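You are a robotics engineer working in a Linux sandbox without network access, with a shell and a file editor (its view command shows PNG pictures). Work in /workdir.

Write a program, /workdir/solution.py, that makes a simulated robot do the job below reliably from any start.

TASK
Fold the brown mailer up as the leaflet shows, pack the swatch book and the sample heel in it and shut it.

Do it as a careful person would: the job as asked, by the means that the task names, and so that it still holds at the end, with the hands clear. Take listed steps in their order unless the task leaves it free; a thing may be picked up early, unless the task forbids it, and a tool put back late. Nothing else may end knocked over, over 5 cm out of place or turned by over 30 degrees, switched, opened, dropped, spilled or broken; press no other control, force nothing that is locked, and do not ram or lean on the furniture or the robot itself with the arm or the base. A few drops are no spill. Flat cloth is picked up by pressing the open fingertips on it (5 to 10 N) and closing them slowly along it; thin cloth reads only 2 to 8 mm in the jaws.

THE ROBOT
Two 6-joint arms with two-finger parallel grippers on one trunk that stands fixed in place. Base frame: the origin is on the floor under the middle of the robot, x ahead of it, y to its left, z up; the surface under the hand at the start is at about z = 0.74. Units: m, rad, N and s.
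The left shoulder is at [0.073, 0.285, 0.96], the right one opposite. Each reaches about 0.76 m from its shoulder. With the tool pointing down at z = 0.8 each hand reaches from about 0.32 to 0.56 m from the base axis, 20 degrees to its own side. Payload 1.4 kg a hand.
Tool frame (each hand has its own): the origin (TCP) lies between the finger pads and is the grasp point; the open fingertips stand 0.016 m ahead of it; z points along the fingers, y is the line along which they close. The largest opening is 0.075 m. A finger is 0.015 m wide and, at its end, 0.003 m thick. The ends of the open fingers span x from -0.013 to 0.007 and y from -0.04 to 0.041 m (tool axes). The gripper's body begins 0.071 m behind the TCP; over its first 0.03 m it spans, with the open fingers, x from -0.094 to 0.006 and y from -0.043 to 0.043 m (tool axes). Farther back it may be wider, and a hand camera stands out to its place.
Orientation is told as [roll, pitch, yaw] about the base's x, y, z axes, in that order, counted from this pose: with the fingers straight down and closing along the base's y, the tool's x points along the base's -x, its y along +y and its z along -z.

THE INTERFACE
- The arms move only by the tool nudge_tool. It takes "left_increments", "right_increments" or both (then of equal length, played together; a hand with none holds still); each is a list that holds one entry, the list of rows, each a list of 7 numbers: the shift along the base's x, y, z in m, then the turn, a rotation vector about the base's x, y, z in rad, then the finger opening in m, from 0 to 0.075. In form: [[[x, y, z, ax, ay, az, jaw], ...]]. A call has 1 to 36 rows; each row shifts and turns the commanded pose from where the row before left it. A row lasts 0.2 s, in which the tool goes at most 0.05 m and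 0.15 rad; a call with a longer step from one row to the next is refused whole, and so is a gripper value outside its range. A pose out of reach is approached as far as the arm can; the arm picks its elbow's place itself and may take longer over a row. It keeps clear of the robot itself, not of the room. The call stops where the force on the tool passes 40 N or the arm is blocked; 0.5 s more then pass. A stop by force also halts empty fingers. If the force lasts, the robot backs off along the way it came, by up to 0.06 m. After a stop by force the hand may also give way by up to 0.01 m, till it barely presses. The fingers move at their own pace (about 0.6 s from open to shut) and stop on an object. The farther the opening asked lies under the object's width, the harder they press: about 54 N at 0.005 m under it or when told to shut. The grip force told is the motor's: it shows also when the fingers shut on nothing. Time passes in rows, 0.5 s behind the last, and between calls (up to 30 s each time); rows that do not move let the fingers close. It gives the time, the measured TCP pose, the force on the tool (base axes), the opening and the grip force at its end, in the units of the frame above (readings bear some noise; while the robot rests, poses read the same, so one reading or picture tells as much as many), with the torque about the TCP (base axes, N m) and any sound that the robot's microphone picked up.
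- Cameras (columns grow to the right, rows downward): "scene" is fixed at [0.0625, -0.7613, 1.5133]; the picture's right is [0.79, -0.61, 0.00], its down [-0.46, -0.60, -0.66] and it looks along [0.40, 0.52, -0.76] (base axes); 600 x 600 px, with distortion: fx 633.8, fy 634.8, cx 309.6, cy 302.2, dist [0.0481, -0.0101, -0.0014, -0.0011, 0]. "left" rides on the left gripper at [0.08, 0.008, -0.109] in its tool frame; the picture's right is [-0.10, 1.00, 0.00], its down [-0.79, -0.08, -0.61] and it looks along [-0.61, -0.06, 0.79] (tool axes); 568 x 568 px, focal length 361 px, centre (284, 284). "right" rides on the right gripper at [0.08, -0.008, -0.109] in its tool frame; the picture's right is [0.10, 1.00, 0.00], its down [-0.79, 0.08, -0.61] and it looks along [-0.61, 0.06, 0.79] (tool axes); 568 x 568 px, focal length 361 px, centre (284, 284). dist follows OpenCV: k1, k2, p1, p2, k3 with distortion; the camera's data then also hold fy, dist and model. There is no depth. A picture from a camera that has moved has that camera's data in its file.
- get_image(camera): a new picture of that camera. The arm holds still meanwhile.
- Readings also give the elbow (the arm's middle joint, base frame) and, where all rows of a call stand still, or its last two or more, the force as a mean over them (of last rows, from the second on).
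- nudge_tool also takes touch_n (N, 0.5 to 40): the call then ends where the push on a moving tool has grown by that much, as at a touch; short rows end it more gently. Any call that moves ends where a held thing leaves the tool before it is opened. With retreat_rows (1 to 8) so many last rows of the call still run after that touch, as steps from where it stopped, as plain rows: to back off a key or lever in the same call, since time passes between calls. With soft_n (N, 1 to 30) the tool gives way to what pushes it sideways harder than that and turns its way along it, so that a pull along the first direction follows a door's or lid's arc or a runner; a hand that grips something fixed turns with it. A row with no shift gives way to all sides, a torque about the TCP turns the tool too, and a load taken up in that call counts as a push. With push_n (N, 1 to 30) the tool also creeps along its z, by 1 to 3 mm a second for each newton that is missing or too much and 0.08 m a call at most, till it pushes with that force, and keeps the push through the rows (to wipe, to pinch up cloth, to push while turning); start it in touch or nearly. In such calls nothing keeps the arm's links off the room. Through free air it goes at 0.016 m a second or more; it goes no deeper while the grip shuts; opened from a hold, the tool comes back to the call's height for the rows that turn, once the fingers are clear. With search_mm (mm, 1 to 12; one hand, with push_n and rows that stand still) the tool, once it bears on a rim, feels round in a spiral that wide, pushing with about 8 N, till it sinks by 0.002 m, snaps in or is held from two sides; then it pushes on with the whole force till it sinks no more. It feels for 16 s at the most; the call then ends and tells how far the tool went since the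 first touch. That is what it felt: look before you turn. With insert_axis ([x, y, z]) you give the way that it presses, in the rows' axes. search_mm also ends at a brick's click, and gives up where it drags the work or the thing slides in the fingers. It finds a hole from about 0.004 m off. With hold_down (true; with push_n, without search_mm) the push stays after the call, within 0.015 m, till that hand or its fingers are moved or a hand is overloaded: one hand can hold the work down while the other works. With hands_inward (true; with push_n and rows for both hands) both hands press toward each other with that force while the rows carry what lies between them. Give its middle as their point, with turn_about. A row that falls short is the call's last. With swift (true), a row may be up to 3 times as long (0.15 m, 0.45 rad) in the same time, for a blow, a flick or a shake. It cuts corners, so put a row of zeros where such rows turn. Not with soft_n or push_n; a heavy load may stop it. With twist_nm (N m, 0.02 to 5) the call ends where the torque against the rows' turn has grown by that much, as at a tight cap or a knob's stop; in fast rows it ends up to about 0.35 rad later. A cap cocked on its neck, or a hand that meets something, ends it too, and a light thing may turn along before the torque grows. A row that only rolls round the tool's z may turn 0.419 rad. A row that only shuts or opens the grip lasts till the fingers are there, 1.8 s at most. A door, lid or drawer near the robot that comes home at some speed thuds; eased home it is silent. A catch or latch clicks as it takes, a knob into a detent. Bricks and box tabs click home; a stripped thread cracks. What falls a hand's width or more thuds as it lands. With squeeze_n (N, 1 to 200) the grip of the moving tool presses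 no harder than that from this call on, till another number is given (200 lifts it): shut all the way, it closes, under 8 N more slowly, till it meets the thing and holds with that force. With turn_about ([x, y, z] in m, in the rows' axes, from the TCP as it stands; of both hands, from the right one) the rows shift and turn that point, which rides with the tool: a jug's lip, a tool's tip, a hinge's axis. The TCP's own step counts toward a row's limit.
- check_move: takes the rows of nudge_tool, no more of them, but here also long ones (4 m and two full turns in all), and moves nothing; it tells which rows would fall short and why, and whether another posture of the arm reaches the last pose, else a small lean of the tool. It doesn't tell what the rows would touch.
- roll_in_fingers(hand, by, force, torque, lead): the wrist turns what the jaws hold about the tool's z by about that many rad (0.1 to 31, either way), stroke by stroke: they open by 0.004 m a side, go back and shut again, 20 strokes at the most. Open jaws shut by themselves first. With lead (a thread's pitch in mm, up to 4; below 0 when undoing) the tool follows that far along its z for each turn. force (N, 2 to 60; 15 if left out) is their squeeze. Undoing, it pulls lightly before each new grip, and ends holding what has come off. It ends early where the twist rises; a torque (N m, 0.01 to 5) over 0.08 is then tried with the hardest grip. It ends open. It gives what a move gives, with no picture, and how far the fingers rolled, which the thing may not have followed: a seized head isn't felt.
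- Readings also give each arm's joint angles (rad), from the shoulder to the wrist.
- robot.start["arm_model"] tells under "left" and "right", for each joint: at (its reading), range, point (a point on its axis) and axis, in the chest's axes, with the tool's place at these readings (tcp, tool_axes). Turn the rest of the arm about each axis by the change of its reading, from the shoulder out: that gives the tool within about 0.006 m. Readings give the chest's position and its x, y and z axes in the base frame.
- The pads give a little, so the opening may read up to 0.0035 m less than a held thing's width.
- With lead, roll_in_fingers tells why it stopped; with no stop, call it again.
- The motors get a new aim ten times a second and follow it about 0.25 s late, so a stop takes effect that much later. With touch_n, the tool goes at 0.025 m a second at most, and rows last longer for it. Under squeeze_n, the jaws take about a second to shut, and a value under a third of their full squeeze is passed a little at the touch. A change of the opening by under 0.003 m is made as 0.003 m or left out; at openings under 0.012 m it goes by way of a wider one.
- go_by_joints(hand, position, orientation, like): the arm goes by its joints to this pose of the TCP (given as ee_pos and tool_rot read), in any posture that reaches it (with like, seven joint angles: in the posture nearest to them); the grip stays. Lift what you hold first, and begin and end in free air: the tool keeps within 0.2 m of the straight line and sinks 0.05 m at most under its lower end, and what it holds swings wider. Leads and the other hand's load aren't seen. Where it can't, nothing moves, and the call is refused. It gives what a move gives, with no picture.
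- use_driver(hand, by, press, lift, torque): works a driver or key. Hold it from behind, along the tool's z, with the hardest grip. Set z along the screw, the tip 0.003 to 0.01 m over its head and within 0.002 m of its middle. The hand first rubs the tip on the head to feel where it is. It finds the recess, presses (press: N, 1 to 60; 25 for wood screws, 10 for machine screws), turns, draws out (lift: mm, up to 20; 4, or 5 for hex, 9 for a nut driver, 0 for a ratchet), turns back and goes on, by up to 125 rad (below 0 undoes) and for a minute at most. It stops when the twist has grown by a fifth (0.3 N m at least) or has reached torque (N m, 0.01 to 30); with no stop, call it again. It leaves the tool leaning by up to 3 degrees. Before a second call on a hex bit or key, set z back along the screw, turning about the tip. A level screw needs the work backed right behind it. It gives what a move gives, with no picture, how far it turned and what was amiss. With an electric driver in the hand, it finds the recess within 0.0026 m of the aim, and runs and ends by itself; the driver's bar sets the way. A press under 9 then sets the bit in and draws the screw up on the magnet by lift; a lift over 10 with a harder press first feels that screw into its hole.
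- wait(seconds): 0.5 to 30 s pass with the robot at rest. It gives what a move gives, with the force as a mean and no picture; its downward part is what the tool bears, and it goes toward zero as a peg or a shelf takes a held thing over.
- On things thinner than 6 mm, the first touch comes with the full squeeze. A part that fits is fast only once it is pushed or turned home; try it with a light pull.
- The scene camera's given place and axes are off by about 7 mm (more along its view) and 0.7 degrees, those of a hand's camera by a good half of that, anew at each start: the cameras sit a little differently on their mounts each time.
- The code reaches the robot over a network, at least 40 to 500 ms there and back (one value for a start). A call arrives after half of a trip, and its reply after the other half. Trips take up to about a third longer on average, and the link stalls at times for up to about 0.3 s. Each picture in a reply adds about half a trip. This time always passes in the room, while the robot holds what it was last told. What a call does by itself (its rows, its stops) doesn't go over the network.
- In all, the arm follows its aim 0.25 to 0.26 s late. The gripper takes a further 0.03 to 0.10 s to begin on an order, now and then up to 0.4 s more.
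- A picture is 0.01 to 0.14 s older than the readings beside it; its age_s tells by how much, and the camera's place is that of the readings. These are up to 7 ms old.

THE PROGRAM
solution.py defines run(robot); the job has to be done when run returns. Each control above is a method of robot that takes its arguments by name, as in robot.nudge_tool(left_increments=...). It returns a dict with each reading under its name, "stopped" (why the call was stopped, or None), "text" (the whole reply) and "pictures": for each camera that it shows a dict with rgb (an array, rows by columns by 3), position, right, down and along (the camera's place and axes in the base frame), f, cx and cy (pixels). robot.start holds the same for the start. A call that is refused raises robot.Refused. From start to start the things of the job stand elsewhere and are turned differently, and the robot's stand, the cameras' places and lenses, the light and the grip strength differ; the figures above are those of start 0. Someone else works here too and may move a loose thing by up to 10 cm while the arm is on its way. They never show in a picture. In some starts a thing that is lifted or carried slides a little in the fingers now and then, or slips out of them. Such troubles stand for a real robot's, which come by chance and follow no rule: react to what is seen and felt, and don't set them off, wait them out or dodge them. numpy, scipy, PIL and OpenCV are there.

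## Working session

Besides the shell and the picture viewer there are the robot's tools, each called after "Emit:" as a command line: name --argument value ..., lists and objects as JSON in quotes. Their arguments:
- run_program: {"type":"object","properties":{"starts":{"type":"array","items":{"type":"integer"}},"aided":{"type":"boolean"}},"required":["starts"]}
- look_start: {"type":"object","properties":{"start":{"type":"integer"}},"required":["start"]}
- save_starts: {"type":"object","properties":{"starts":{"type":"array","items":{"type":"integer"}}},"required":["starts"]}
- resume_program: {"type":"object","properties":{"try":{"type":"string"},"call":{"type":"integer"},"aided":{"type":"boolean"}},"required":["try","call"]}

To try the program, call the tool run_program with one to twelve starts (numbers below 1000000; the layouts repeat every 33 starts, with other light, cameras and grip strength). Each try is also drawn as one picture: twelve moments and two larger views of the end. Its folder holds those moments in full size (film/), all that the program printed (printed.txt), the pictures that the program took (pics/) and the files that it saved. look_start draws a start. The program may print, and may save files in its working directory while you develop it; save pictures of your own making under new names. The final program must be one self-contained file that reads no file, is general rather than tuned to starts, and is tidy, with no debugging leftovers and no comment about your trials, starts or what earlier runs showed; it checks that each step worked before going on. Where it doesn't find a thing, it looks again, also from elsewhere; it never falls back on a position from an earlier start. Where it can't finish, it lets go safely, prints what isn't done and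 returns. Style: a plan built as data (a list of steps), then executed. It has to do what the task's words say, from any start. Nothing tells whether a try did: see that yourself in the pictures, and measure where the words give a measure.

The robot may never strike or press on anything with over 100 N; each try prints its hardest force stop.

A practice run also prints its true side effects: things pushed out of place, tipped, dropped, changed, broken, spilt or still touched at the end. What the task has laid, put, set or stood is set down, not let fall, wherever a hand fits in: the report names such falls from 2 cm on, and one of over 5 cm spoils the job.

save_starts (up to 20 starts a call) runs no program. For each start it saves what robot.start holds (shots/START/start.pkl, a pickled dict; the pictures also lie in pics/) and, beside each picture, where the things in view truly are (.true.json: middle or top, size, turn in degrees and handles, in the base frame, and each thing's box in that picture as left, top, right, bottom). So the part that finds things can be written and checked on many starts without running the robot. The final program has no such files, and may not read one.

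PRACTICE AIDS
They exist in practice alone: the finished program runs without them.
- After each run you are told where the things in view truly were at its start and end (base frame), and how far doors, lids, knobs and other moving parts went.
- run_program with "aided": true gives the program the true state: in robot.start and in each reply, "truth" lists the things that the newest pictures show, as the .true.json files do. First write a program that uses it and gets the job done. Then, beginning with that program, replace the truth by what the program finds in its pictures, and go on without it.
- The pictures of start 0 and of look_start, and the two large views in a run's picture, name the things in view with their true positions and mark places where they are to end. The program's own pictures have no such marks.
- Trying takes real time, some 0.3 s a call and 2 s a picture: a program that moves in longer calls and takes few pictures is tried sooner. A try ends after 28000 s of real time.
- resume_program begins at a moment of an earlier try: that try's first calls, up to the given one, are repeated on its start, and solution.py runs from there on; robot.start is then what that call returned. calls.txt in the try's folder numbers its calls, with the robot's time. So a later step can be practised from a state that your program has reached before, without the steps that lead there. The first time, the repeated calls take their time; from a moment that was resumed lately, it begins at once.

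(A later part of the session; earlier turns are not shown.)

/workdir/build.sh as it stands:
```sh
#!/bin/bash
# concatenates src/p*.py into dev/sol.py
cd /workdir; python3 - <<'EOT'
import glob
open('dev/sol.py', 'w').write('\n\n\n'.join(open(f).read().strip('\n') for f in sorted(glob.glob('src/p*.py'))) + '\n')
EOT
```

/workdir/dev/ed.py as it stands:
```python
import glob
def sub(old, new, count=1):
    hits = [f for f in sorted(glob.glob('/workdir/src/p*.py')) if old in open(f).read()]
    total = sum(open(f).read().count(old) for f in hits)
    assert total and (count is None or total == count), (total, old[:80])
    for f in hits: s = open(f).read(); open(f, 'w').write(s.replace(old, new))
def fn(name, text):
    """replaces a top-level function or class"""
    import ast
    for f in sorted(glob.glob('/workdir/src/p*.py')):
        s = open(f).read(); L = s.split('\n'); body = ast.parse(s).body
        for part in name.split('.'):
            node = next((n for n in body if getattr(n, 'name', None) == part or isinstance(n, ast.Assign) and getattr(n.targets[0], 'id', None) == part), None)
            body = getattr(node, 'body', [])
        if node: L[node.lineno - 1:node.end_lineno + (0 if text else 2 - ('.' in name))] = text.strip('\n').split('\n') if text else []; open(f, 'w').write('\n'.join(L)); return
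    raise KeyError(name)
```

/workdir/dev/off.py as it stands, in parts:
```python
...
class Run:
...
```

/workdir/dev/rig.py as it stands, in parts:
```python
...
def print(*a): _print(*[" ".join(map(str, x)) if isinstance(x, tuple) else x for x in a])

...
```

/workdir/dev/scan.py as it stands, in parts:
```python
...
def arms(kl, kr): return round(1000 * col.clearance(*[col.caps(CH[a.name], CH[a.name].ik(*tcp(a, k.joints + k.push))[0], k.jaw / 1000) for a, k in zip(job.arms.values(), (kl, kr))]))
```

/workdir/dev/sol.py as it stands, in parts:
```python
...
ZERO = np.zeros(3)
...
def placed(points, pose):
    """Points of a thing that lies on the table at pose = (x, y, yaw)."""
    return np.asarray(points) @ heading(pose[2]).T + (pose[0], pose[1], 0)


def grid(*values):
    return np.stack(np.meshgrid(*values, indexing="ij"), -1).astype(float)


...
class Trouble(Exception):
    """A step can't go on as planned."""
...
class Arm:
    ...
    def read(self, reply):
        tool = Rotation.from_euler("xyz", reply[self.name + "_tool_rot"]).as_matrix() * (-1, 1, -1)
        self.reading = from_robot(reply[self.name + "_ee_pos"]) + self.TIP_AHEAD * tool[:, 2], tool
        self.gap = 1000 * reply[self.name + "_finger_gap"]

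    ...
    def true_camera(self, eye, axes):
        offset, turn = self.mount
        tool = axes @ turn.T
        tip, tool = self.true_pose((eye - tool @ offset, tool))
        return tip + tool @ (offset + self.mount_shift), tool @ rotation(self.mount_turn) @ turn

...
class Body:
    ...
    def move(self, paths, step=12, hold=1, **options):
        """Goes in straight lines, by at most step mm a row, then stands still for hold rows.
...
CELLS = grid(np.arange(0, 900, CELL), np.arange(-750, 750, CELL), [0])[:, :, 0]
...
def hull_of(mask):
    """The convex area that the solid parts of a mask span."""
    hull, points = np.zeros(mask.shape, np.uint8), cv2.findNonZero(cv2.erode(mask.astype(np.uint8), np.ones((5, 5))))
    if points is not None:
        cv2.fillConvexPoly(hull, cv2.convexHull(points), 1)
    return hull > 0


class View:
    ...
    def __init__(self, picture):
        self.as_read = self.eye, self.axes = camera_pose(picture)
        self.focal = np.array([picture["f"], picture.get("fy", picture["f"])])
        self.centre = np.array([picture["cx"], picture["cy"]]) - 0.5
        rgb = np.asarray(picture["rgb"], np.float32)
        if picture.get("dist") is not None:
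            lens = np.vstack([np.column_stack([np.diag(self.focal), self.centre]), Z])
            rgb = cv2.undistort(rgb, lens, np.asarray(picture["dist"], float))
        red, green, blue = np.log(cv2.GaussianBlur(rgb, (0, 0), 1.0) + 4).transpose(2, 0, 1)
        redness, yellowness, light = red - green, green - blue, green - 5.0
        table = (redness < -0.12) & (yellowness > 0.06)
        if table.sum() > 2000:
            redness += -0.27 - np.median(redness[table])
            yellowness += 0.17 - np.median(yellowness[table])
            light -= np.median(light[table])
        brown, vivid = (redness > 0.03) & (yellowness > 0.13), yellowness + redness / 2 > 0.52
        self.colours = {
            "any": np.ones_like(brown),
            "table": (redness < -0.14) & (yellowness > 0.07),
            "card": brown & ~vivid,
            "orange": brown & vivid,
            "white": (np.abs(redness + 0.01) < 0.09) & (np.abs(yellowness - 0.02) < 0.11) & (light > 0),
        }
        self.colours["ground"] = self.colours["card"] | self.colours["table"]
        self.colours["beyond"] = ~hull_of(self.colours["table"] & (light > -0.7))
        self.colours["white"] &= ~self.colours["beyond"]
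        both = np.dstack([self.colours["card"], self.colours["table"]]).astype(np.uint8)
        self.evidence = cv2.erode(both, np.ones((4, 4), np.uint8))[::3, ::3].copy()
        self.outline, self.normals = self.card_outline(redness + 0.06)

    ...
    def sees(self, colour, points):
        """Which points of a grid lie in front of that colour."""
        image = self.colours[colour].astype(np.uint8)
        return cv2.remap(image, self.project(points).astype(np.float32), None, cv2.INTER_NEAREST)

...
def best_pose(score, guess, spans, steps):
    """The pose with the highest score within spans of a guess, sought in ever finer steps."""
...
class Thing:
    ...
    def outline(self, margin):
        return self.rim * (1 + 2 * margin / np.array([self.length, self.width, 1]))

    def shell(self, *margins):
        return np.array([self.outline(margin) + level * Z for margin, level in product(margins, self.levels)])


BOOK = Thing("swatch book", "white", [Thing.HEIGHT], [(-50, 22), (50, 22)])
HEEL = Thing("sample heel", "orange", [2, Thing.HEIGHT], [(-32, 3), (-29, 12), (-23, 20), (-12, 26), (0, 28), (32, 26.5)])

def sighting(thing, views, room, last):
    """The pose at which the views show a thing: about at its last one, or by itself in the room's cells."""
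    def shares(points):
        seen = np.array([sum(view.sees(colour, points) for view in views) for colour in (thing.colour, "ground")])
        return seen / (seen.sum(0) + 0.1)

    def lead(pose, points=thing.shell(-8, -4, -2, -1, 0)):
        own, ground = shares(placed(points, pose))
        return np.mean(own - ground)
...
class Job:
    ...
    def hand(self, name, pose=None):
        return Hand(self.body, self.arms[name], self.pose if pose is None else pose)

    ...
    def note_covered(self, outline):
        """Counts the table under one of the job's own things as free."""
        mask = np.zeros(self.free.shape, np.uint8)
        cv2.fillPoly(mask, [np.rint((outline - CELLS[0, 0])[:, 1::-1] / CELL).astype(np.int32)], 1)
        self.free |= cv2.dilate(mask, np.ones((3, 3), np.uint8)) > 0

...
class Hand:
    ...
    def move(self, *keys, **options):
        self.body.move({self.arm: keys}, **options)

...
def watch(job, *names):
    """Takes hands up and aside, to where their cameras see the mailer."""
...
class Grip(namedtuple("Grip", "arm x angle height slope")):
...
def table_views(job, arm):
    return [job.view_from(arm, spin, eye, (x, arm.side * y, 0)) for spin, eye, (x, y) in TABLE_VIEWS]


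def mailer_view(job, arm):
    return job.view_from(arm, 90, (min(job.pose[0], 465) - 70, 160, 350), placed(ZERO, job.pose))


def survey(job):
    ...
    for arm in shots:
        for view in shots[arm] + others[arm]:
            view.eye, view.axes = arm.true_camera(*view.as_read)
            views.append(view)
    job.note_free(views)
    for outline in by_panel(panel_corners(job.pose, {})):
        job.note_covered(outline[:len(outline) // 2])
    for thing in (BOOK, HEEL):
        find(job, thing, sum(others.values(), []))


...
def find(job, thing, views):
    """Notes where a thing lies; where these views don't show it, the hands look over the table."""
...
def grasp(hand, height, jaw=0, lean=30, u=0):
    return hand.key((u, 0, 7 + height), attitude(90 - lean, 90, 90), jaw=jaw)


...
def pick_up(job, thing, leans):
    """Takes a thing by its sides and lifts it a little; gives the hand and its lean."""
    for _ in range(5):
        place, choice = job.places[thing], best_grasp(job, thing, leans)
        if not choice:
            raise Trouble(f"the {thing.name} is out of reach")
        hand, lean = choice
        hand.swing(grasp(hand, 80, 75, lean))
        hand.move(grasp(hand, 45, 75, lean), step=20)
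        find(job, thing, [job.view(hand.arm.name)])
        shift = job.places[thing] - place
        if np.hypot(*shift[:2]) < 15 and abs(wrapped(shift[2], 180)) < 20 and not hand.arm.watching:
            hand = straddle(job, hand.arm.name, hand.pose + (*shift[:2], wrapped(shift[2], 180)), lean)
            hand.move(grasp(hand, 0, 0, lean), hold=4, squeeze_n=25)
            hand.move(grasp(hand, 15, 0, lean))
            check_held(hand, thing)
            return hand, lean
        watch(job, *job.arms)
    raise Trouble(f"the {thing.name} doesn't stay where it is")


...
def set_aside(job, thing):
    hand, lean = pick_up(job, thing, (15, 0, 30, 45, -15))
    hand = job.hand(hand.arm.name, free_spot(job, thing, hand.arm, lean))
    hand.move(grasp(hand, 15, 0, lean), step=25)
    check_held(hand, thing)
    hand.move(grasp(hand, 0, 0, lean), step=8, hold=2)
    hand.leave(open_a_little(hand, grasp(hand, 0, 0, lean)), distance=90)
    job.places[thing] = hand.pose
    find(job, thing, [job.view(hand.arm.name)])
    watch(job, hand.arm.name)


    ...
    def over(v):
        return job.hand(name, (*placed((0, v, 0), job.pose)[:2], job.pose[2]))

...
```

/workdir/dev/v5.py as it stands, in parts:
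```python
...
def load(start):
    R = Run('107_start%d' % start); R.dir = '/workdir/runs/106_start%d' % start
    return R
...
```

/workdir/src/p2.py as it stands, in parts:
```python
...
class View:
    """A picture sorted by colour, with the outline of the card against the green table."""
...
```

View /workdir/dev/v1.png

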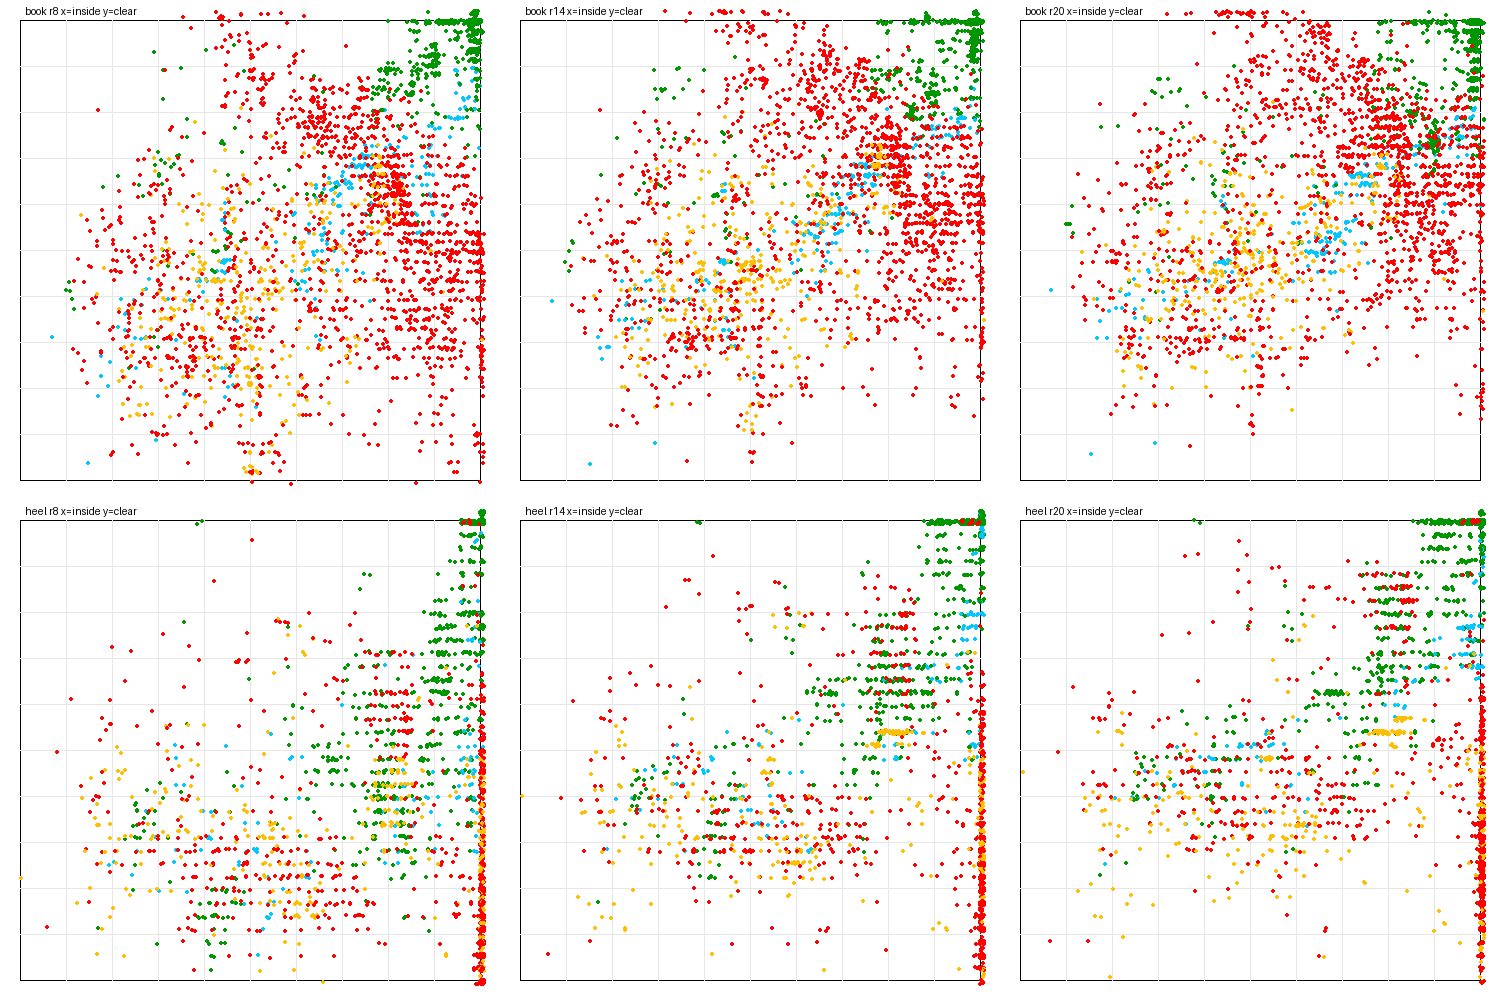

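```bash
cd /workdir/dev; cat > w3.py <<'E'
import pickle, numpy as np, collections
D=pickle.load(open('cache/w1.pkl','rb'))
for x in D:
    o,g,ot,b=x['r8']; x['s']=x['inside']+min(g+ot+.5*b,1)
for t in ('book','heel'):
    F=sorted([x for x in D if x['thing']==t and x['err']>=35],key=lambda x:-x['s'])
    print(t,'false:'); 
    for x in F[:22]: print('  ',x['run'],x['n'],'S' if x['survey'] else '',np.round(x['pose']).astype(int),round(x['err']),round(x['s'],2),round(x['inside'],2),np.round(x['r8'],2))
    B=collections.defaultdict(list)
    for x in D:
        if x['thing']==t and x['survey']: B[x['run']].append(x)
    print(' survey best true/false', sorted((round(float(max([x['s'] for x in v if x['err']<35]+[0])),2),round(float(max([x['s'] for x in v if x['err']>=35]+[0])),2),k) for k,v in B.items())[:12])
    print(' survey max false', max(x['s'] for v in B.values() for x in v if x['err']>=35))
E
python3 w3.py
```

```text
book false:
   106_start113 82  [213 244 159] 52 1.72 0.87 [0.   0.75 0.   0.21]
   103_start18 31 S [671 139 191] 220 1.69 0.97 [0.21 0.65 0.   0.17]
   107_start113 239  [729 230 123] 325 1.67 0.97 [0.27 0.71 0.   0.  ]
   102_start19 95  [766 -84 263] 306 1.66 0.99 [0.25 0.62 0.   0.1 ]
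   106_start109 539  [821  93 172] 354 1.66 0.84 [0.23 0.71 0.   0.23]
   106_start113 82  [209 246 159] 54 1.66 0.83 [0.   0.71 0.   0.25]
   101_start3 38 S [774  26 270] 305 1.65 0.8 [0.15 0.65 0.   0.42]
   106_start113 82  [208 247 159] 54 1.65 0.82 [0.   0.71 0.   0.25]
   103_start18 448  [ 745 -249  186] 396 1.65 0.7 [0.1  0.73 0.   0.44]
   102_start26 119  [811  55 232] 344 1.65 0.9 [0.21 0.75 0.   0.  ]
   106_start113 141  [728 231 124] 325 1.65 0.96 [0.31 0.69 0.   0.  ]
   102_start18 276  [719 132 181] 268 1.65 0.92 [0.27 0.73 0.   0.  ]
   101_start16 36 S [ 777 -117  281] 342 1.64 0.84 [0.17 0.67 0.   0.27]
   102_start18 189  [671 106 270] 214 1.64 0.93 [0.27 0.71 0.   0.  ]
   105_start18 31 S [671 136 192] 226 1.64 0.97 [0.25 0.58 0.   0.17]
   107_start113 100  [732 228 124] 325 1.64 0.95 [0.29 0.69 0.   0.  ]
   107_start113 139  [731 228 124] 325 1.64 0.95 [0.31 0.69 0.   0.  ]
   107_start113 171  [731 229 124] 326 1.64 0.95 [0.31 0.69 0.   0.  ]
   101_start6 513  [ 806 -126  255] 375 1.64 0.85 [0.21 0.75 0.   0.06]
   103_start60 65 S [ 868 -233  191] 481 1.63 0.8 [0.06 0.77 0.   0.12]
   102_start19 32 S [792  52 180] 307 1.63 0.97 [0.33 0.67 0.   0.  ]
   102_start31 520  [ 843 -218  276] 445 1.63 0.88 [0.25 0.75 0.   0.  ]
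 survey best true/false [(1.13, 1.59, '102_start18'), (1.52, 1.44, '103_start47'), (1.85, 1.6, '102_start26'), (1.9, 1.6, '107_start113'), (1.92, 1.56, '106_start113'), (1.96, 1.5, '107_start103'), (1.96, 1.52, '106_start103'), (1.97, 1.43, '105_start47'), (1.98, 1.53, '103_start26'), (1.98, 1.64, '105_start18'), (1.99, 1.07, '101_start17'), (1.99, 1.32, '101_start0')]
 survey max false 1.6944444444444446
heel false:
   106_start109 468  [ 315 -440  -19] 72 1.99 0.99 [0. 1. 0. 0.]
   106_start109 450  [ 316 -440  -17] 71 1.98 0.98 [0. 1. 0. 0.]
   106_start109 480  [ 315 -438  -18] 73 1.98 0.98 [0. 1. 0. 0.]
   106_start109 470  [ 318 -436  -21] 71 1.97 0.97 [0. 1. 0. 0.]
   106_start109 452  [ 319 -436  -19] 69 1.96 0.96 [0. 1. 0. 0.]
   106_start109 480  [ 316 -439  -18] 71 1.96 0.96 [0. 1. 0. 0.]
   106_start109 489  [ 428 -418  -23] 62 1.88 0.99 [0.   0.89 0.   0.  ]
   106_start109 489  [ 427 -418  -22] 62 1.84 0.98 [0.   0.86 0.   0.  ]
   106_start109 496  [ 428 -420  -22] 61 1.81 0.96 [0.06 0.86 0.   0.  ]
   106_start109 496  [ 425 -419  -23] 60 1.79 0.99 [0.2 0.8 0.  0. ]
   107_start113 192  [288 431  78] 492 1.78 0.99 [0.71 0.29 0.   1.  ]
   106_start109 444  [ 318 -436  -18] 70 1.76 0.99 [0.   0.77 0.   0.  ]
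   106_start109 444  [ 319 -436  -17] 69 1.74 0.97 [0.   0.77 0.   0.  ]
   107_start113 228  [292 468  91] 525 1.73 1.0 [0.77 0.23 0.   1.  ]
   107_start113 228  [287 431  69] 492 1.69 0.99 [0.71 0.2  0.   1.  ]
   107_start113 259  [294 469 261] 526 1.67 1.0 [0.77 0.17 0.   1.  ]
   106_start129 647  [893 104 161] 445 1.67 1.0 [0.69 0.31 0.   0.71]
   105_start47 73 S [276 470  99] 533 1.64 1.0 [0.8  0.14 0.   1.  ]
   106_start129 473  [829 383 185] 547 1.64 1.0 [0.86 0.14 0.   1.  ]
   106_start129 589  [909 394 199] 610 1.64 1.0 [0.71 0.14 0.   1.  ]
   106_start129 628  [909 395  10] 610 1.64 1.0 [0.66 0.14 0.   1.  ]
   106_start129 628  [869 391 192] 579 1.64 1.0 [0.54 0.14 0.   1.  ]
 survey best true/false [(0.0, 1.26, '102_start24'), (0.0, 1.6, '101_start17'), (0.44, 1.48, '101_start0'), (0.46, 1.23, '102_start29'), (0.47, 1.5, '101_start6'), (0.56, 1.5, '102_start25'), (0.66, 1.53, '102_start18'), (1.14, 1.56, '101_start5'), (1.29, 1.46, '102_start26'), (1.38, 1.5, '101_start16'), (1.46, 1.53, '102_start28'), (1.5, 1.16, '101_start1')]
 survey max false 1.6428571428571428
```

```bash
cd /workdir/dev; cat > w4.py <<'E'
import pickle, numpy as np, collections, re, glob
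D=pickle.load(open('cache/w1.pkl','rb'))
for x in D:
    o,g,ot,b=x['r8']; x['s']=x['inside']+min(g+ot+.5*b,1)
for run,t in (('102_start24','heel'),('101_start17','heel'),('101_start0','heel'),('102_start18','book'),('103_start47','book')):
    log=open(f'/workdir/runs/{run}/log.txt').read()
    print(run,re.findall(t+r'=(-?\d+),(-?\d+)',log)[:2], [f.split('/')[-1][:-4] for f in sorted(glob.glob(f'/workdir/runs/{run}/pics/*.png'))[3:38]] if run=='102_start24' else '')
    for x in D:
        if x['run']==run and x['thing']==t and x['survey'] and x['s']>.3 and x['k']==0: print('   ',x['n'],x['k'],np.round(x['pose']).astype(int),round(x['err']),round(x['s'],2),round(x['inside'],2),np.round(x['r8'],2))
E
python3 w4.py; cat off.py
```

```text
102_start24 [('419', '-439'), ('416', '-437')] ['002_scene', '004_left', '005_right', '006_scene', '010_left', '012_left', '015_left', '017_left', '020_left', '022_left', '025_left', '027_left', '030_left', '032_left', '036_right', '038_right', '041_right', '043_right', '046_right', '048_right', '051_right', '053_right', '056_right', '058_right', '060_scene', '067_left', '078_left', '088_left', '089_right', '090_scene', '097_left', '098_right', '099_scene', '101_right', '102_scene']
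    30 0 [619 433 211] 481 1.26 1.0 [0.8  0.   0.   0.51]
    32 0 [599 431 194] 473 1.06 1.0 [0.91 0.06 0.   0.  ]
    38 0 [677 320  77] 402 1.07 0.9 [0.54 0.17 0.   0.  ]
    67 0 [ 426 -390  -96] 48 0.49 0.37 [0.31 0.11 0.   0.  ]
    78 0 [ 609  436 -152] 481 1.17 1.0 [0.83 0.17 0.   0.  ]
101_start17 [('391', '-459'), ('386', '-458')] 
    29 0 [569 424 212] 462 1.26 1.0 [0.83 0.   0.   0.51]
    31 0 [549 431 198] 465 1.06 1.0 [0.94 0.06 0.   0.  ]
    37 0 [599 311 162] 362 1.0 0.91 [0.91 0.09 0.   0.  ]
    65 0 [ 398 -417   84] 43 0.56 0.28 [0.11 0.29 0.   0.  ]
    76 0 [549 435  20] 469 1.14 1.0 [0.83 0.14 0.   0.  ]
101_start0 [('379', '-516'), ('375', '-514')] 
    32 0 [540 375 219] 401 1.11 1.0 [0.74 0.11 0.   0.  ]
    34 0 [539 374 190] 400 1.09 1.0 [0.83 0.09 0.   0.  ]
    39 0 [ 365 -517   21] 10 0.44 0.19 [0.09 0.23 0.   0.06]
    41 0 [573 254  82] 292 1.48 0.86 [0.43 0.26 0.   0.71]
    68 0 [549 376  20] 404 1.11 1.0 [0.89 0.11 0.   0.  ]
    70 0 [539 377 -10] 403 1.14 1.0 [0.74 0.14 0.   0.  ]
102_start18 [('328', '269')] 
    31 0 [659 107 278] 204 1.59 0.92 [0.29 0.67 0.   0.  ]
    33 0 [327 274 186] 5 1.07 0.55 [0.   0.52 0.   0.  ]
    40 0 [345 266 187] 17 1.03 0.6 [0.04 0.42 0.   0.02]
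    67 0 [332 271 184] 4 0.92 0.44 [0.   0.48 0.   0.  ]
    69 0 [312 268 194] 16 1.03 0.59 [0.12 0.44 0.   0.  ]
    72 0 [666   3 276] 200 1.17 0.73 [0.12 0.44 0.   0.  ]
103_start47 [('244', '287')] 
    30 0 [252 288 156] 8 1.52 0.79 [0.   0.73 0.   0.  ]
    32 0 [703 279 120] 338 1.38 0.94 [0.4  0.44 0.   0.  ]
    34 0 [700 323 264] 368 1.21 0.85 [0.5  0.35 0.   0.  ]
    37 0 [810  42 138] 342 0.58 0.27 [0.17 0.31 0.   0.  ]
    65 0 [784  47 120] 316 0.66 0.26 [0.02 0.35 0.   0.1 ]
    68 0 [845  13 213] 377 1.4 0.66 [0.12 0.73 0.   0.02]
"""offline access to a logged run: R = Run('093_start3'); R.view(i), R.looks, R.job, R.states"""
import pickle, glob, json, sol, numpy as np, time
from PIL import Image
from sol import *
np.set_printoptions(precision=1, suppress=True, linewidth=180)
class Run:
    def __init__(s, name):
        s.dir = '/workdir/runs/' + name; s.states = pickle.load(open(s.dir + '/state.pkl', 'rb')); s.looks = pickle.load(open(s.dir + '/looks.pkl', 'rb'))
        s.job = pickle.loads(list(s.states.values())[-1][2]); s.files = [f for f in sorted(glob.glob(s.dir + '/pics/*.png'), key=lambda f: int(f.split('/')[-1].split('_')[0])) if '/000_' not in f]
    def cam(s, i): return s.files[i].split('_')[-1][:-4]
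    def pic(s, i): return dict(json.load(open(s.files[i][:-3] + 'json')), rgb=np.array(Image.open(s.files[i]).convert('RGB')))
    def view(s, i):
        v = View(s.pic(i)); c = s.cam(i); v.eye, v.axes = s.job.arms[c].true_camera(*v.as_read) if c != 'scene' else s.job.scene_camera; return v
    def look_views(s, L): return [s.view(i) for i in range(L['pic'] - len(L['cams']), L['pic'])]
    def truth(s, step, name): t = list(s.states.values())[step][1][name]; return np.array([t['centre'][0] * 1000, t['centre'][1] * 1000, t['yaw']])
def short(n): return ''.join(w[0] for w in n.split('_')) if '_' in n else n
```

```bash
cd /workdir/dev; cat > w5.py <<'E'
import pickle, numpy as np, collections, re, glob
D=pickle.load(open('cache/w1.pkl','rb'))
for x in D:
    o,g,ot,b=x['r8']; x['s']=x['inside']+min(g+ot+.5*b,1)
for t in ('book','heel'):
    B=collections.defaultdict(dict)
    for x in D:
        if x['thing']==t and not x['survey'] and x['err']<35 and np.hypot(x['pose'][0]-468,x['pose'][1])<80 and x['n']>300: B[x['run']][x['n']]=max(B[x['run']].get(x['n'],0),x['s'])
    print(t,'in box'); print('; '.join(k.replace('start','')+':'+','.join('%d=%.2f'%p for p in list(v.items())[:4]) for k,v in B.items()))
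    F=sorted([x for x in D if x['thing']==t and 35<=x['err']<150 and '109' not in x['run']],key=lambda x:-x['s'])
    for x in F[:8]: print('  near false',x['run'],x['n'],'S' if x['survey'] else '',np.round(x['pose']).astype(int),round(x['err']),round(x['s'],2),round(x['inside'],2),np.round(x['r8'],2))
    for lo in (1.0,1.2,1.3,1.4,1.5,1.6,1.7,1.8,1.9):
        e=[x['err'] for x in D if x['thing']==t and lo<=x['s']<lo+.1 and x['err']<60 and np.hypot(x['pose'][0]-468,x['pose'][1])>120 and '106_' not in x['run']]
        if e: print('   score',lo,len(e),np.round(np.percentile(e,[50,90,100])))
E
python3 w5.py; sed -n '/^def pack/,/^class Backstop/p' ../src/p6.py
```

```text
book in box
101_0:484=0.97; 101_13:498=0.94; 101_16:483=0.48,519=1.22; 101_3:532=0.98; 102_19:534=1.24; 102_24:514=0.88; 102_27:514=1.24; 102_28:538=0.82; 102_29:504=1.15,540=0.89; 102_31:520=1.11,555=1.01; 103_26:478=1.14,513=1.38; 103_39:501=0.90,536=1.20; 103_45:549=1.33; 103_60:458=1.89,461=0.51,463=1.88; 107_103:456=1.97; 107_106:507=1.98; 107_109:469=1.79; 106_103:467=1.91,470=0.52,472=1.94,474=0.56
  near false 106_start113 82  [213 244 159] 52 1.72 0.87 [0.   0.75 0.   0.21]
  near false 106_start113 82  [209 246 159] 54 1.66 0.83 [0.   0.71 0.   0.25]
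  near false 106_start113 82  [208 247 159] 54 1.65 0.82 [0.   0.71 0.   0.25]
  near false 106_start113 261  [186 219 159] 89 1.47 0.65 [0.   0.62 0.   0.38]
  near false 106_start113 119  [186 218 160] 90 1.44 0.65 [0.   0.6  0.   0.38]
  near false 106_start113 233  [186 218 159] 90 1.44 0.65 [0.   0.6  0.   0.38]
  near false 106_start113 205  [185 218 159] 90 1.44 0.65 [0.   0.6  0.   0.38]
  near false 106_start113 148  [185 219 159] 91 1.43 0.65 [0.   0.58 0.   0.4 ]
   score 1.0 19 [ 7. 21. 43.]
   score 1.2 16 [ 7. 30. 36.]
   score 1.3 16 [13. 24. 32.]
   score 1.4 48 [ 7. 13. 23.]
   score 1.5 25 [13. 13. 15.]
   score 1.6 27 [13. 16. 17.]
   score 1.7 38 [ 8. 11. 14.]
   score 1.8 38 [10. 14. 27.]
   score 1.9 248 [ 5. 13. 22.]
heel in box
101_0:421=2.00,484=1.94,520=1.15; 101_1:405=2.00,476=2.00,511=1.47; 101_13:435=2.00,498=2.00,534=1.48; 101_15:405=2.00,476=2.00,511=1.38; 101_16:413=2.00,483=2.00,519=1.46; 101_17:419=2.00,430=1.91,435=2.00,497=2.00; 101_3:433=2.00,497=2.00,532=1.46; 101_5:435=2.00,498=2.00,534=1.65; 101_6:414=2.00,478=2.00,513=1.42; 102_19:457=2.00,468=1.97,472=1.97,534=2.00; 102_24:415=2.00,479=2.00,514=1.59; 102_25:421=2.00,485=2.00,520=1.33; 102_27:415=2.00,479=2.00,514=1.14; 102_28:439=2.00,502=2.00,538=1.61; 102_29:441=2.00,504=2.00,540=1.27; 102_31:450=2.00,520=2.00,555=1.70; 103_18:479=2.00,542=2.00,577=1.50; 103_26:414=2.00,478=2.00,513=1.47; 103_39:437=2.00,501=2.00,536=1.44; 103_41:491=2.00,554=2.00,589=1.41; 103_45:444=2.00,514=2.00,549=1.39; 103_60:436=2.00,458=2.00,461=1.30,463=2.00; 107_103:434=2.00,456=1.91; 107_106:479=2.00,507=1.97; 107_109:447=2.00,469=2.00; 106_103:445=2.00,467=2.00,470=1.16,472=2.00; 106_106:469=2.00,480=1.51,482=2.00,488=1.01; 106_109:510=2.00,537=0.97,539=1.94,545=1.56; 106_129:445=2.00,456=1.15,458=2.00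,465=1.35
  near false 106_start106 504  [492 119 181] 143 1.52 0.72 [0.2 0.8 0.  0. ]
  near false 106_start106 469  [492 126  15] 149 1.49 0.77 [0.23 0.71 0.   0.  ]
  near false 103_start26 414  [483 120  27] 139 1.48 0.77 [0.23 0.71 0.   0.  ]
  near false 106_start106 504  [491 124  21] 147 1.48 0.71 [0.2  0.77 0.   0.  ]
  near false 106_start106 597  [488 120  22] 142 1.48 0.74 [0.2  0.74 0.   0.  ]
  near false 106_start106 469  [489 121   4] 143 1.47 0.76 [0.29 0.71 0.   0.  ]
  near false 106_start106 597  [488 120  22] 142 1.46 0.75 [0.23 0.71 0.   0.  ]
  near false 101_start0 421  [489 125  11] 147 1.46 0.77 [0.26 0.69 0.   0.  ]
   score 1.0 21 [15. 21. 32.]
   score 1.2 60 [11. 22. 33.]
   score 1.3 56 [ 8. 15. 30.]
   score 1.4 38 [ 7. 11. 30.]
   score 1.5 62 [ 8. 12. 15.]
   score 1.6 51 [10. 11. 14.]
   score 1.7 76 [ 6. 11. 16.]
   score 1.8 32 [ 6. 11. 15.]
   score 1.9 62 [ 4. 15. 15.]
def pack(job, thing, v):
    if not best_grasp(job, thing, [30]):
        set_aside(job, thing)
    hand, _ = pick_up(job, thing, [30])
    name, side = hand.arm.name, hand.arm.side

    def over(v):
        return job.hand(name, (*placed((0, v, 0), job.pose)[:2], job.pose[2]))

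    hand.move(grasp(over(side * 240), 15, u=-45), step=25)
    job.look()
    hand.move(grasp(over(side * 190), 85, u=-45), grasp(over(v), 85, u=-20), grasp(over(v), 75), step=25)
    check_held(hand, thing)
    hand.move(grasp(over(v), 28), step=15, hold=0)
    hand.move(grasp(over(v), 2), step=8, hold=2)
    jaw = open_a_little(hand, grasp(over(v), 2)).jaw
    hand.move(grasp(over(v), 33, jaw, u=-8), grasp(over(v), 105, jaw, u=-30), step=20)
    find(job, thing, [mailer_view(job, hand.arm)])
    watch(job, name)


def packed(job, thing, v):
    u, v, _ = placed(thing.outline(-10), job.places[thing] - job.pose * (1, 1, 0)).dot(heading(job.pose[2])).T
    return np.all(np.abs(u) < 62) and np.all(np.abs(v) < 96)


def fold_flap(job, hand):
    """Pinches the tuck flap at the top of the upright lid and twists it over."""
    pinch_flap(job, hand)
    hand.move(*[on_flap(hand, angle) for angle in np.linspace(job.angles["flap"], 90, 7)],
              on_flap(hand, 102, lid=-10), step=30, hold=20)
    hand.move(on_flap(hand, 80), on_flap(hand, 58), step=30)
    hand.move(on_flap(hand, 58, 30), hold=2)
    hand.leave(on_flap(hand, 58, 30), distance=90)


def crease_wing(job, hand):
    """Twists the wing forward, since a push on it would rather bend the lid."""
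    def pinch(angle, jaw=0, lid=0):
        return on_wing(hand, -35, jaw, back=90, lid=lid, left_wing=angle)

    start, lid = np.clip(job.angles[hand.arm.name + "_wing"], 5, 40), job.angles["back"] + job.angles["lid"] - 90
    hand.enter(pinch(start, 50, lid))
    hand.move(pinch(start, 50, lid), step=20)
    hand.move(pinch(start, 15, lid), pinch(start, 0, lid), hold=3)
    check_pinched(hand, "lid wing")
    hand.move(*map(pinch, np.linspace(start + 15, 100, 7)), step=30, hold=8)
    hand.move(pinch(80), pinch(60), step=30)
    hand.move(pinch(60, 30), hold=2)
    hand.leave(pinch(60, 30))


def fold_wing(job, hand):
    def behind(angle, force=0, gap=3.5):
        bend = force * cos(angle)
        contact = on_panel("left_wing", (183, 132, -gap), back=90 + 0.3 * bend, lid=2 * bend, left_wing=angle)
        return hand.push(contact, attitude(30, 16 + angle / 40), force)

    if job.angles[hand.arm.name + "_wing"] < 45:
        crease_wing(job, hand)
    hand.enter(behind(30, gap=20))
    hand.move(behind(30, gap=20), behind(45, gap=8), step=20, hold=0)
    hand.follow(*[behind(angle, 2.5) for angle in (60, 80, 100, 125, 149)])
    job.body.wait(6)
    hand.leave(behind(125), behind(100), behind(80, gap=10), distance=90)
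    watch(job, hand.arm.name)
    return [job.view_from(hand.arm, 130, (job.pose[0] - 30, 50, 390), hand.place((64, 65, 100)))]


def draw_near(job, grip):
    change_hold(job, grip)
    change_hold(job, None)
    job.look()


def is_near(job, grip):
    return apart(job.pose, (grip.x, job.pose[1], 0)) < 25


class Backstop(namedtuple("Backstop", "arm")):
```

```bash
cd /workdir/dev; cat > e1.py <<'E'
from ed import *
sub('''        self.colours = {
            "any": np.ones_like(brown),
            "table": (redness < -0.14) & (yellowness > 0.07),
            "card": brown & ~vivid,
            "orange": brown & vivid,
            "white": (np.abs(redness + 0.01) < 0.09) & (np.abs(yellowness - 0.02) < 0.11) & (light > 0),
        }
        self.colours["ground"] = self.colours["card"] | self.colours["table"]
        self.colours["beyond"] = ~hull_of(self.colours["table"] & (light > -0.7))
        self.colours["white"] &= ~self.colours["beyond"]
        both = np.dstack([self.colours["card"], self.colours["table"]]).astype(np.uint8)
''','''        white = (np.abs(redness + 0.01) < 0.09) & (np.abs(yellowness - 0.02) < 0.11) & (light > 0)
        table, card = (redness < -0.14) & (yellowness > 0.07), brown & ~vivid
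        within = hull_of(table & (light > -0.7))
        self.colours = {"table": table, "card": card, "ground": table | card, "beyond": ~(within | table | card),
                        "orange": brown & vivid & within, "white": white & within,
                        "known": table | card | (brown | white) & within}
        both = np.dstack([card, table]).astype(np.uint8)
''')
fn('sighting','''def candidates(thing, view, room, expected):
    """The poses in the room's cells at which a view shows something like a thing, each with its likeness.

    Likeness is 2 where the thing's colour fills its outline and ends there.
    """
    def share(colour, points, pose):
        return view.sees(colour, placed(points, pose)).mean()

    def lead(pose, points=thing.shell(-8, -4, -2, -1, 0)):
        return share(thing.colour, points, pose) - share("ground", points, pose)

    def likeness(pose, beside=(thing.outline(8) + np.mean(thing.levels) * Z)[None]):
        clear = share("known", beside, pose) - share(thing.colour, beside, pose) + share("beyond", beside, pose) / 2
        return share(thing.colour, thing.shell(-8, -5, -2), pose) + clear

    own = view.sees(thing.colour, CELLS + thing.HEIGHT * Z).astype(float)
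    ring = np.abs(np.linalg.norm(grid(range(-8, 9), range(-8, 9)), axis=2) - 7) < 1
    around = cv2.filter2D(own, -1, ring / ring.sum()) * (np.linalg.norm((CELLS - expected)[..., :2], axis=2) > 15)
    promise = room * (cv2.blur(own, (5, 5)) - 2 * around)
    for _ in range(3):
        if promise.max() < 0.2:
            break
        guess = CELLS.reshape(-1, 3)[promise.argmax()]
        pose = best_pose(lead, best_pose(lead, guess, (24, 24, 90), (12, 12, 30)), (3, 3, 180), (3, 3, 10))
        yield pose, likeness(pose)
        promise[np.linalg.norm(CELLS - guess, axis=2) < 40] = 0


def sighting(thing, views, room, expected):
    """The pose at which the views show a thing; the farther from the expected one, the more plainly they have to."""
    found = [(likeness - np.interp(np.hypot(*(pose - expected)[:2]), (15, 40, 110, 140), (1.3, 1.55, 1.6, 1.77)), pose)
             for view in views for pose, likeness in candidates(thing, view, room, expected)]
    return max([(0, None)] + found, key=lambda rated: rated[0])[1]
''')
fn('find','''def find(job, thing, views, expected):
    """Notes where a thing lies; where these views don't show it, the hands look over the table."""
    def view_sets():
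        yield views
        for arm in sorted(job.arms.values(), key=lambda arm: -arm.side * expected[1]):
            watch(job, *job.arms)
            more = table_views(job, arm) + [mailer_view(job, arm)]
            watch(job, arm.name)
            yield more

    size, share = (5, 0.85) if thing in job.places else (17, 0.45)
    room = cv2.blur(job.free.astype(float), (size, size)) > share
    for some in view_sets():
        place = sighting(thing, some, room, expected)
        if place is not None:
            job.places[thing] = place
            job.note_covered(placed(thing.outline(5), place))
            return
    raise Trouble(f"the {thing.name} is nowhere to be seen")
''')
sub('find(job, thing, sum(others.values(), []))','find(job, thing, sum(others.values(), []), ZERO)')
sub('''        hand.move(grasp(hand, 45, 75, lean), step=20)
        find(job, thing, [job.view(hand.arm.name)])
''','''        hand.move(grasp(hand, 55, 75, lean, -10), step=20)
        find(job, thing, [job.view(hand.arm.name)], place)
''')
sub('''    job.places[thing] = hand.pose
    find(job, thing, [job.view(hand.arm.name)])
''','''    job.places[thing] = hand.pose
    find(job, thing, [job.view(hand.arm.name)], hand.pose)
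''')
sub('find(job, thing, [mailer_view(job, hand.arm)])','find(job, thing, [mailer_view(job, hand.arm)], over(v).pose)')
E
python3 e1.py; cd ..; ./build.sh; grep -n "find(\|\"any\"" dev/sol.py; cat src/p7.py; cat dev/v5.py
```

```text
921:        find(job, thing, sum(others.values(), []), ZERO)
928:def find(job, thing, views, expected):
988:        find(job, thing, [job.view(hand.arm.name)], place)
1041:    find(job, thing, [job.view(hand.arm.name)], hand.pose)
1322:    find(job, thing, [mailer_view(job, hand.arm)], over(v).pose)
1460:            find(job, thing, [])
# ---------------------------------------------------------------------------------------- plan

TRIES = 6
PARTLY = (0, 0.3, 0.6)


class Chore(namedtuple("Chore", "name action check arguments", defaults=[()])):
    """A step that has both hands to itself."""

    def done(self, job):
        return self.check(job, *self.arguments)

    def do(self, job):
        change_hold(job, None)
        self.action(job, *self.arguments)

    def review(self, job):
        if surveyed(job):
            job.look()
        for thing in job.places.keys() & self.arguments:
            find(job, thing, [])


class Fold(namedtuple("Fold", "name hold arm action creases arguments", defaults=[()])):
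    """A step in which one hand folds while the other holds; creases gives (least, usual, most) angles."""

    def done(self, job):
        return all(least <= job.angles[name] <= most for name, (least, _, most) in self.creases.items())

    def do(self, job):
        change_hold(job, self.hold)
        job.look()
        more_views = self.action(job, job.hand(self.arm), *self.arguments)
        watch(job, self.arm)
        self.review(job, [1], more_views)

    def review(self, job, shares=PARTLY, more_views=None):
        job.look({name: usual for name, (_, usual, _) in self.creases.items()}, shares, more_views)


class Lock(Fold):
    """A fold that also has to be heard or felt to go home."""

    def is_home(self, job):
        return not job.home.isdisjoint(self.creases)

    def done(self, job):
        return self.is_home(job) and super().done(job)

    def do(self, job):
        job.home -= self.creases.keys()
        super().do(job)

    def review(self, job, shares=PARTLY, more_views=None):
        super().review(job, [1] if self.is_home(job) else shares, more_views)


def ear_steps(side, hold):
    return [Fold(f"turn the {side} {wall} ear in", hold, side, fold_ear, {f"{side}_{wall}_ear": (65, 88, 130)}, [wall])
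            for wall in ("front", "back")]


def side_wall_steps(side, hold):
    return [
        Fold(f"pry the {side} inner wall up", hold, side, pry_up, {f"{side}_inner": (15, 24, 180)}, (-12, 173, 61, 49)),
        Lock(f"roll the {side} side wall over", hold, side, roll_side_wall,
             {f"{side}_outer": (70, 90, 130), f"{side}_top": (0, 90, 180), f"{side}_inner": (0, 90, 180)}),
    ]


def wing_step(side, hold):
    return Fold(f"fold the {side} lid wing", hold, side, fold_wing, {f"{side}_wing": (78, 86, 120)})


# Each stage is a list of steps. When one fails, its stage is gone through again for what isn't done.
PLAN = [
    [Chore("find the mailer, the swatch book and the sample heel", survey, surveyed),
     Chore("set the swatch book aside", set_aside, out_of_the_way, [BOOK]),
     Chore("set the sample heel aside", set_aside, out_of_the_way, [HEEL])],

    [Chore("slide the blank within reach of both hands", slide, lies_at, [(385, -10, -30)]),
     Fold("pry the right lid wing up", Press("left", (175, 30), (48, 60, 60), 24), "right", pry_up,
          {"right_wing": (16, 26, 90)}, (198, 92.6, 53.3, 35)),
     Fold("break the front wall's crease", Press("left", (-85, 30), (61, 0, 77), 24), "right", break_crease,
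          {"front": (12, 22, 110)}, ("front", 62, 16, 2)),
     Fold("break the back wall's crease", Press("left", (0, 62), (59, 0, 90), 22), "right", break_crease,
          {"back": (28, 40, 110)}, ("back", 78, 38, 3))],

    [Chore("turn the mailer square to the robot", slide, lies_at, [(400, 0, 0)]),
     Fold("fold the front wall up", Press("left", (15, 15), (55,), 24), "right", fold_front, {"front": (50, 72, 110)}),
     Fold("fold the back wall up", Press("left", (-15, 156), (50, 5), 24), "right", fold_back,
          {"back": (80, 95, 110), "left_back_ear": (-70, -33, 20), "right_back_ear": (-70, -33, 20)})],

    [*ear_steps("right", Grip("left", 412, 85, 20, 61)),
     *ear_steps("left", Grip("right", 412, 85, 20, 61)),
     Fold("set the back wall upright", Grip("right", 412, 85, 20, 61), "left", right_back_wall, {"back": (83, 88, 91)}),
     *side_wall_steps("left", Grip("right", 465, 87, 20, 61))],

    [Fold("bend the right lid wing back", Grip("left", 465, 90, 20, 61), "right", bend_wing_back,
          {"right_wing": (-60, -10, -1)}),
     *side_wall_steps("right", Grip("left", 465, 90, 20, 61))],

    [Chore("pack the sample heel", pack, packed, [HEEL, -30]),
     Chore("pack the swatch book", pack, packed, [BOOK, 37])],

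    [Fold("fold the tuck flap", Grip("left", 465, 90, 42, 48), "right", fold_flap, {"flap": (42, 55, 110)}),
     wing_step("right", Grip("left", 465, 90, 42, 48)),
     wing_step("left", Grip("right", 465, 90, 42, 48))],

    [Chore("draw the mailer nearer", draw_near, is_near, [Grip("right", 415, 90, 42, 48)])],

    [Fold("tuck the wings and the flap in", Backstop("left"), "right", tuck_lid,
          {"lid": (62, 72, 100), "flap": (80, 102, 130)}),
     Lock("press the lid shut", None, "right", press_lid, {"lid": (86, 90, 100), "flap": (75, 90, 130)})],
]


def attempt(step, job):
    """Does a step unless it is done; gives what stood in the way if it isn't seen to be done then."""
    problem = "it didn't come out right"
    try:
        if not step.done(job):
            step.do(job)
    except Trouble as trouble:
        problem = str(trouble)
        let_go(job)
        with suppress(Trouble):
            step.review(job)
    return None if step.done(job) else problem


def carry_out(stage, job):
    """Gives the step of a stage that keeps failing and what stands in its way, or None."""
    failures = Counter()
    while True:
        for step in stage:
            problem = attempt(step, job)
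            if problem:
                break
        else:
            return None
        failures[step.name] += 1
        if failures[step.name] == TRIES:
            return step, problem


def run(robot):
    job, steps = Job(robot), sum(PLAN, [])
    for stage in PLAN:
        failure = carry_out(stage, job)
        if failure:
            step, problem = failure
            let_go(job)
            print(f"Could not {step.name}: {problem}.")
            print("Not done:", "; ".join(later.name for later in steps[steps.index(step):]))
            return
    print("The mailer is folded, packed and shut.")
from u9 import *
def load(start):
    R = Run('107_start%d' % start); R.dir = '/workdir/runs/106_start%d' % start
    return R
def pview(R, n):
    f = glob.glob(R.dir + '/pics/%03d_*.png' % n)[0]; v = View(dict(json.load(open(f[:-3] + 'json')), rgb=np.array(Image.open(f).convert('RGB'))))
    v.eye, v.axes = R.job.arms[f.split('_')[-1][:-4]].true_camera(*v.as_read); v.i = n; return v
if __name__ == '__main__':
  for start, n, last, true in ((103, 467, (430, 390, 20), (465, 38, 1)), (106, 690, (420, 350, 20), (468, 40, 0)), (106, 96, (430, 340, 20), (430, 350, 20)), (106, 477, (440, 350, 20), (430, 350, 20)), (129, 453, (392, 355, 20), (392, 353, 19)), (129, 473, (400, 355, 20), (392, 353, 19)), (129, 460, (400, 355, 20), (392, 353, 19))):
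    R = load(start); v = pview(R, n); room = cv2.blur(R.job.free.astype(float), (5, 5)) > .85
    _bp = sol.best_pose; got = []
    def bp(*a): p = _bp(*a); got.append(p); return p
    sol.best_pose = bp; p = sighting(BOOK, [v], room, np.array(last, float)); sol.best_pose = _bp
    print(start, n, p, 'true', true, 'room', pixels(room, (np.array([true]) - CELLS[0, 0])[:, 1::-1] / CELL))
    for g in got[1::2]: print('    ', g, scores(BOOK, [v], g))
```

```bash
cd /workdir/dev; cat > e1.py <<'E'
from ed import *
sub('find(job, thing, [])','find(job, thing, [], job.places[thing])')
E
python3 e1.py; cd ..; ./build.sh; cd dev; cat > v6.py <<'E'
from off import *
import re
def load(start):
    R = Run('107_start%d' % start); R.dir = '/workdir/runs/106_start%d' % start
    return R
def pview(R, n):
    f = glob.glob(R.dir + '/pics/%03d_*.png' % n)[0]; v = View(dict(json.load(open(f[:-3] + 'json')), rgb=np.array(Image.open(f).convert('RGB'))))
    v.eye, v.axes = R.job.arms[f.split('_')[-1][:-4]].true_camera(*v.as_read); v.i = n; return v
for start, n, last, true in ((103, 467, (468, 37, 0), (465, 38, 1)), (106, 690, (468, 37, 0), (468, 40, 0)), (106, 96, (430, 340, 20), (430, 350, 20)), (106, 477, (440, 350, 20), (430, 350, 20)), (129, 453, (392, 355, 20), (392, 353, 19)), (129, 473, (400, 355, 20), (392, 353, 19)), (129, 460, (400, 355, 20), (392, 353, 19))):
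    R = load(start); v = pview(R, n); room = cv2.blur(R.job.free.astype(float), (5, 5)) > .85; t=time.process_time()
    print(start, n, sighting(BOOK, [v], room, np.array(last, float)), 'true', true, round(time.process_time()-t,2), [(p,round(float(s),2)) for p,s in candidates(BOOK,v,room,np.array(last,float))])
import os
for d in sorted(glob.glob('/workdir/runs/10[357]_*')):
    R=Run(os.path.basename(d)); nt = 5 if os.path.basename(d) > '105' else 4
    if R.job.pose is None: continue
    room = cv2.blur(R.job.free.astype(float), (17, 17)) > .45; log=open(d+'/log.txt').read()
    V=[R.view(i) for i in list(range(12,12+nt))+list(range(20+nt,20+2*nt))]; t=time.process_time()
    print(os.path.basename(d),[(sighting(th,V,room,ZERO),re.findall(th.name[-4:]+r'=(-?\d+,-?\d+)',log)[0]) for th in (BOOK,HEEL)],round(time.process_time()-t,1))
E
python3 v6.py
```

```text
103 467 [466.5  38.6 180. ] true (465, 38, 1) 0.26 [(array([466.5,  38.6, 180. ]), 1.91), (array([466.4,  38.4, 180. ]), 1.91), (array([849.2, -21.1, 281.2]), 0.6)]
106 690 [472.3  37.9 180.6] true (468, 40, 0) 0.27 [(array([472.3,  37.9, 180.6]), 1.97), (array([814.4,  17.6, 256.9]), 1.33), (array([480.1,  38.3, 180. ]), 1.69)]
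106 96 [448.2 360.  201.2] true (430, 350, 20) 0.18 [(array([449.1, 360.3, 201.2]), 1.65), (array([448.2, 360. , 201.2]), 1.67)]
106 477 [446.2 334.4 201.2] true (430, 350, 20) 0.18 [(array([445.1, 334.1, 201.2]), 1.76), (array([446.2, 334.4, 201.2]), 1.83)]
129 453 [374.9 362.4 200. ] true (392, 353, 19) 0.27 [(array([374.9, 362.4, 200. ]), 1.78), (array([348.6, 353. , 200. ]), 1.27), (array([374.9, 362.9, 200.6]), 1.77)]
129 473 [374.5 362.9 200.6] true (392, 353, 19) 0.18 [(array([374.6, 362.8, 200.6]), 1.76), (array([374.5, 362.9, 200.6]), 1.77)]
129 460 [376.9 363.6 200. ] true (392, 353, 19) 0.28 [(array([376.9, 363.6, 200. ]), 1.91), (array([377. , 363.4, 200. ]), 1.9), (array([371.1, 361.4, 200. ]), 1.81)]
103_start18 [(array([330.7, 272.8, 184.4]), '328,269'), (array([ 288.5, -443.6,   -2.5]), '285,-443')] 3.3
103_start26 [(array([368.2, 262.8, 199.4]), '377,263'), (array([ 399.1, -473.9,   -8.1]), '409,-469')] 3.6
103_start32 [(array([427.1, 166.6, 185.6]), '433,157'), (array([ 415.1, -488.1,   -3.1]), '411,-491')] 4.1
103_start39 [(array([361.5, 240.8, 157.5]), '365,239'), (array([ 417. , -460.9,   -4.4]), '418,-460')] 3.9
103_start41 [(array([408.5, 273.4, 118.8]), '394,267'), (array([ 389.6, -469.8,  -13.8]), '375,-467')] 3.5
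103_start45 [(array([443.8, 195.9, 279.4]), '452,189'), (array([ 421. , -515.7,   -1.9]), '429,-513')] 3.8
103_start60 [(array([362.4, 273. , 180.6]), '364,273'), (array([ 438.1, -448.3,  -10. ]), '444,-441')] 3.3
105_start18 [(array([330.6, 272.6, 184.4]), '328,269'), (array([ 288.3, -444.1,   -1.2]), '285,-443')] 4.5
105_start47 [(array([250. , 287.4, 156.2]), '244,287'), (array([ 654.7, -284.3,   47.5]), '654,-276')] 3.4
107_start103 [(array([523. , 166.4, 277.5]), '528,163'), (array([ 473. , -511.5,  -15.6]), '469,-510')] 5.0
107_start106 [(array([389.2, 150.2, 180.6]), '385,150'), (array([ 416.8, -536.2,  -22.5]), '413,-530')] 5.2
107_start109 [(array([404.2, 253.6, 273.8]), '407,247'), (array([ 386.6, -463. ,  -11.2]), '388,-466')] 5.3
107_start113 [(array([246.9, 260.6, 155.6]), '244,287'), (None, '654,-276')] 3.8
107_start129 [(array([397.7, 163.8, 141.9]), '412,152'), (array([ 349.2, -562.4,    9.4]), '351,-558')] 4.8
```

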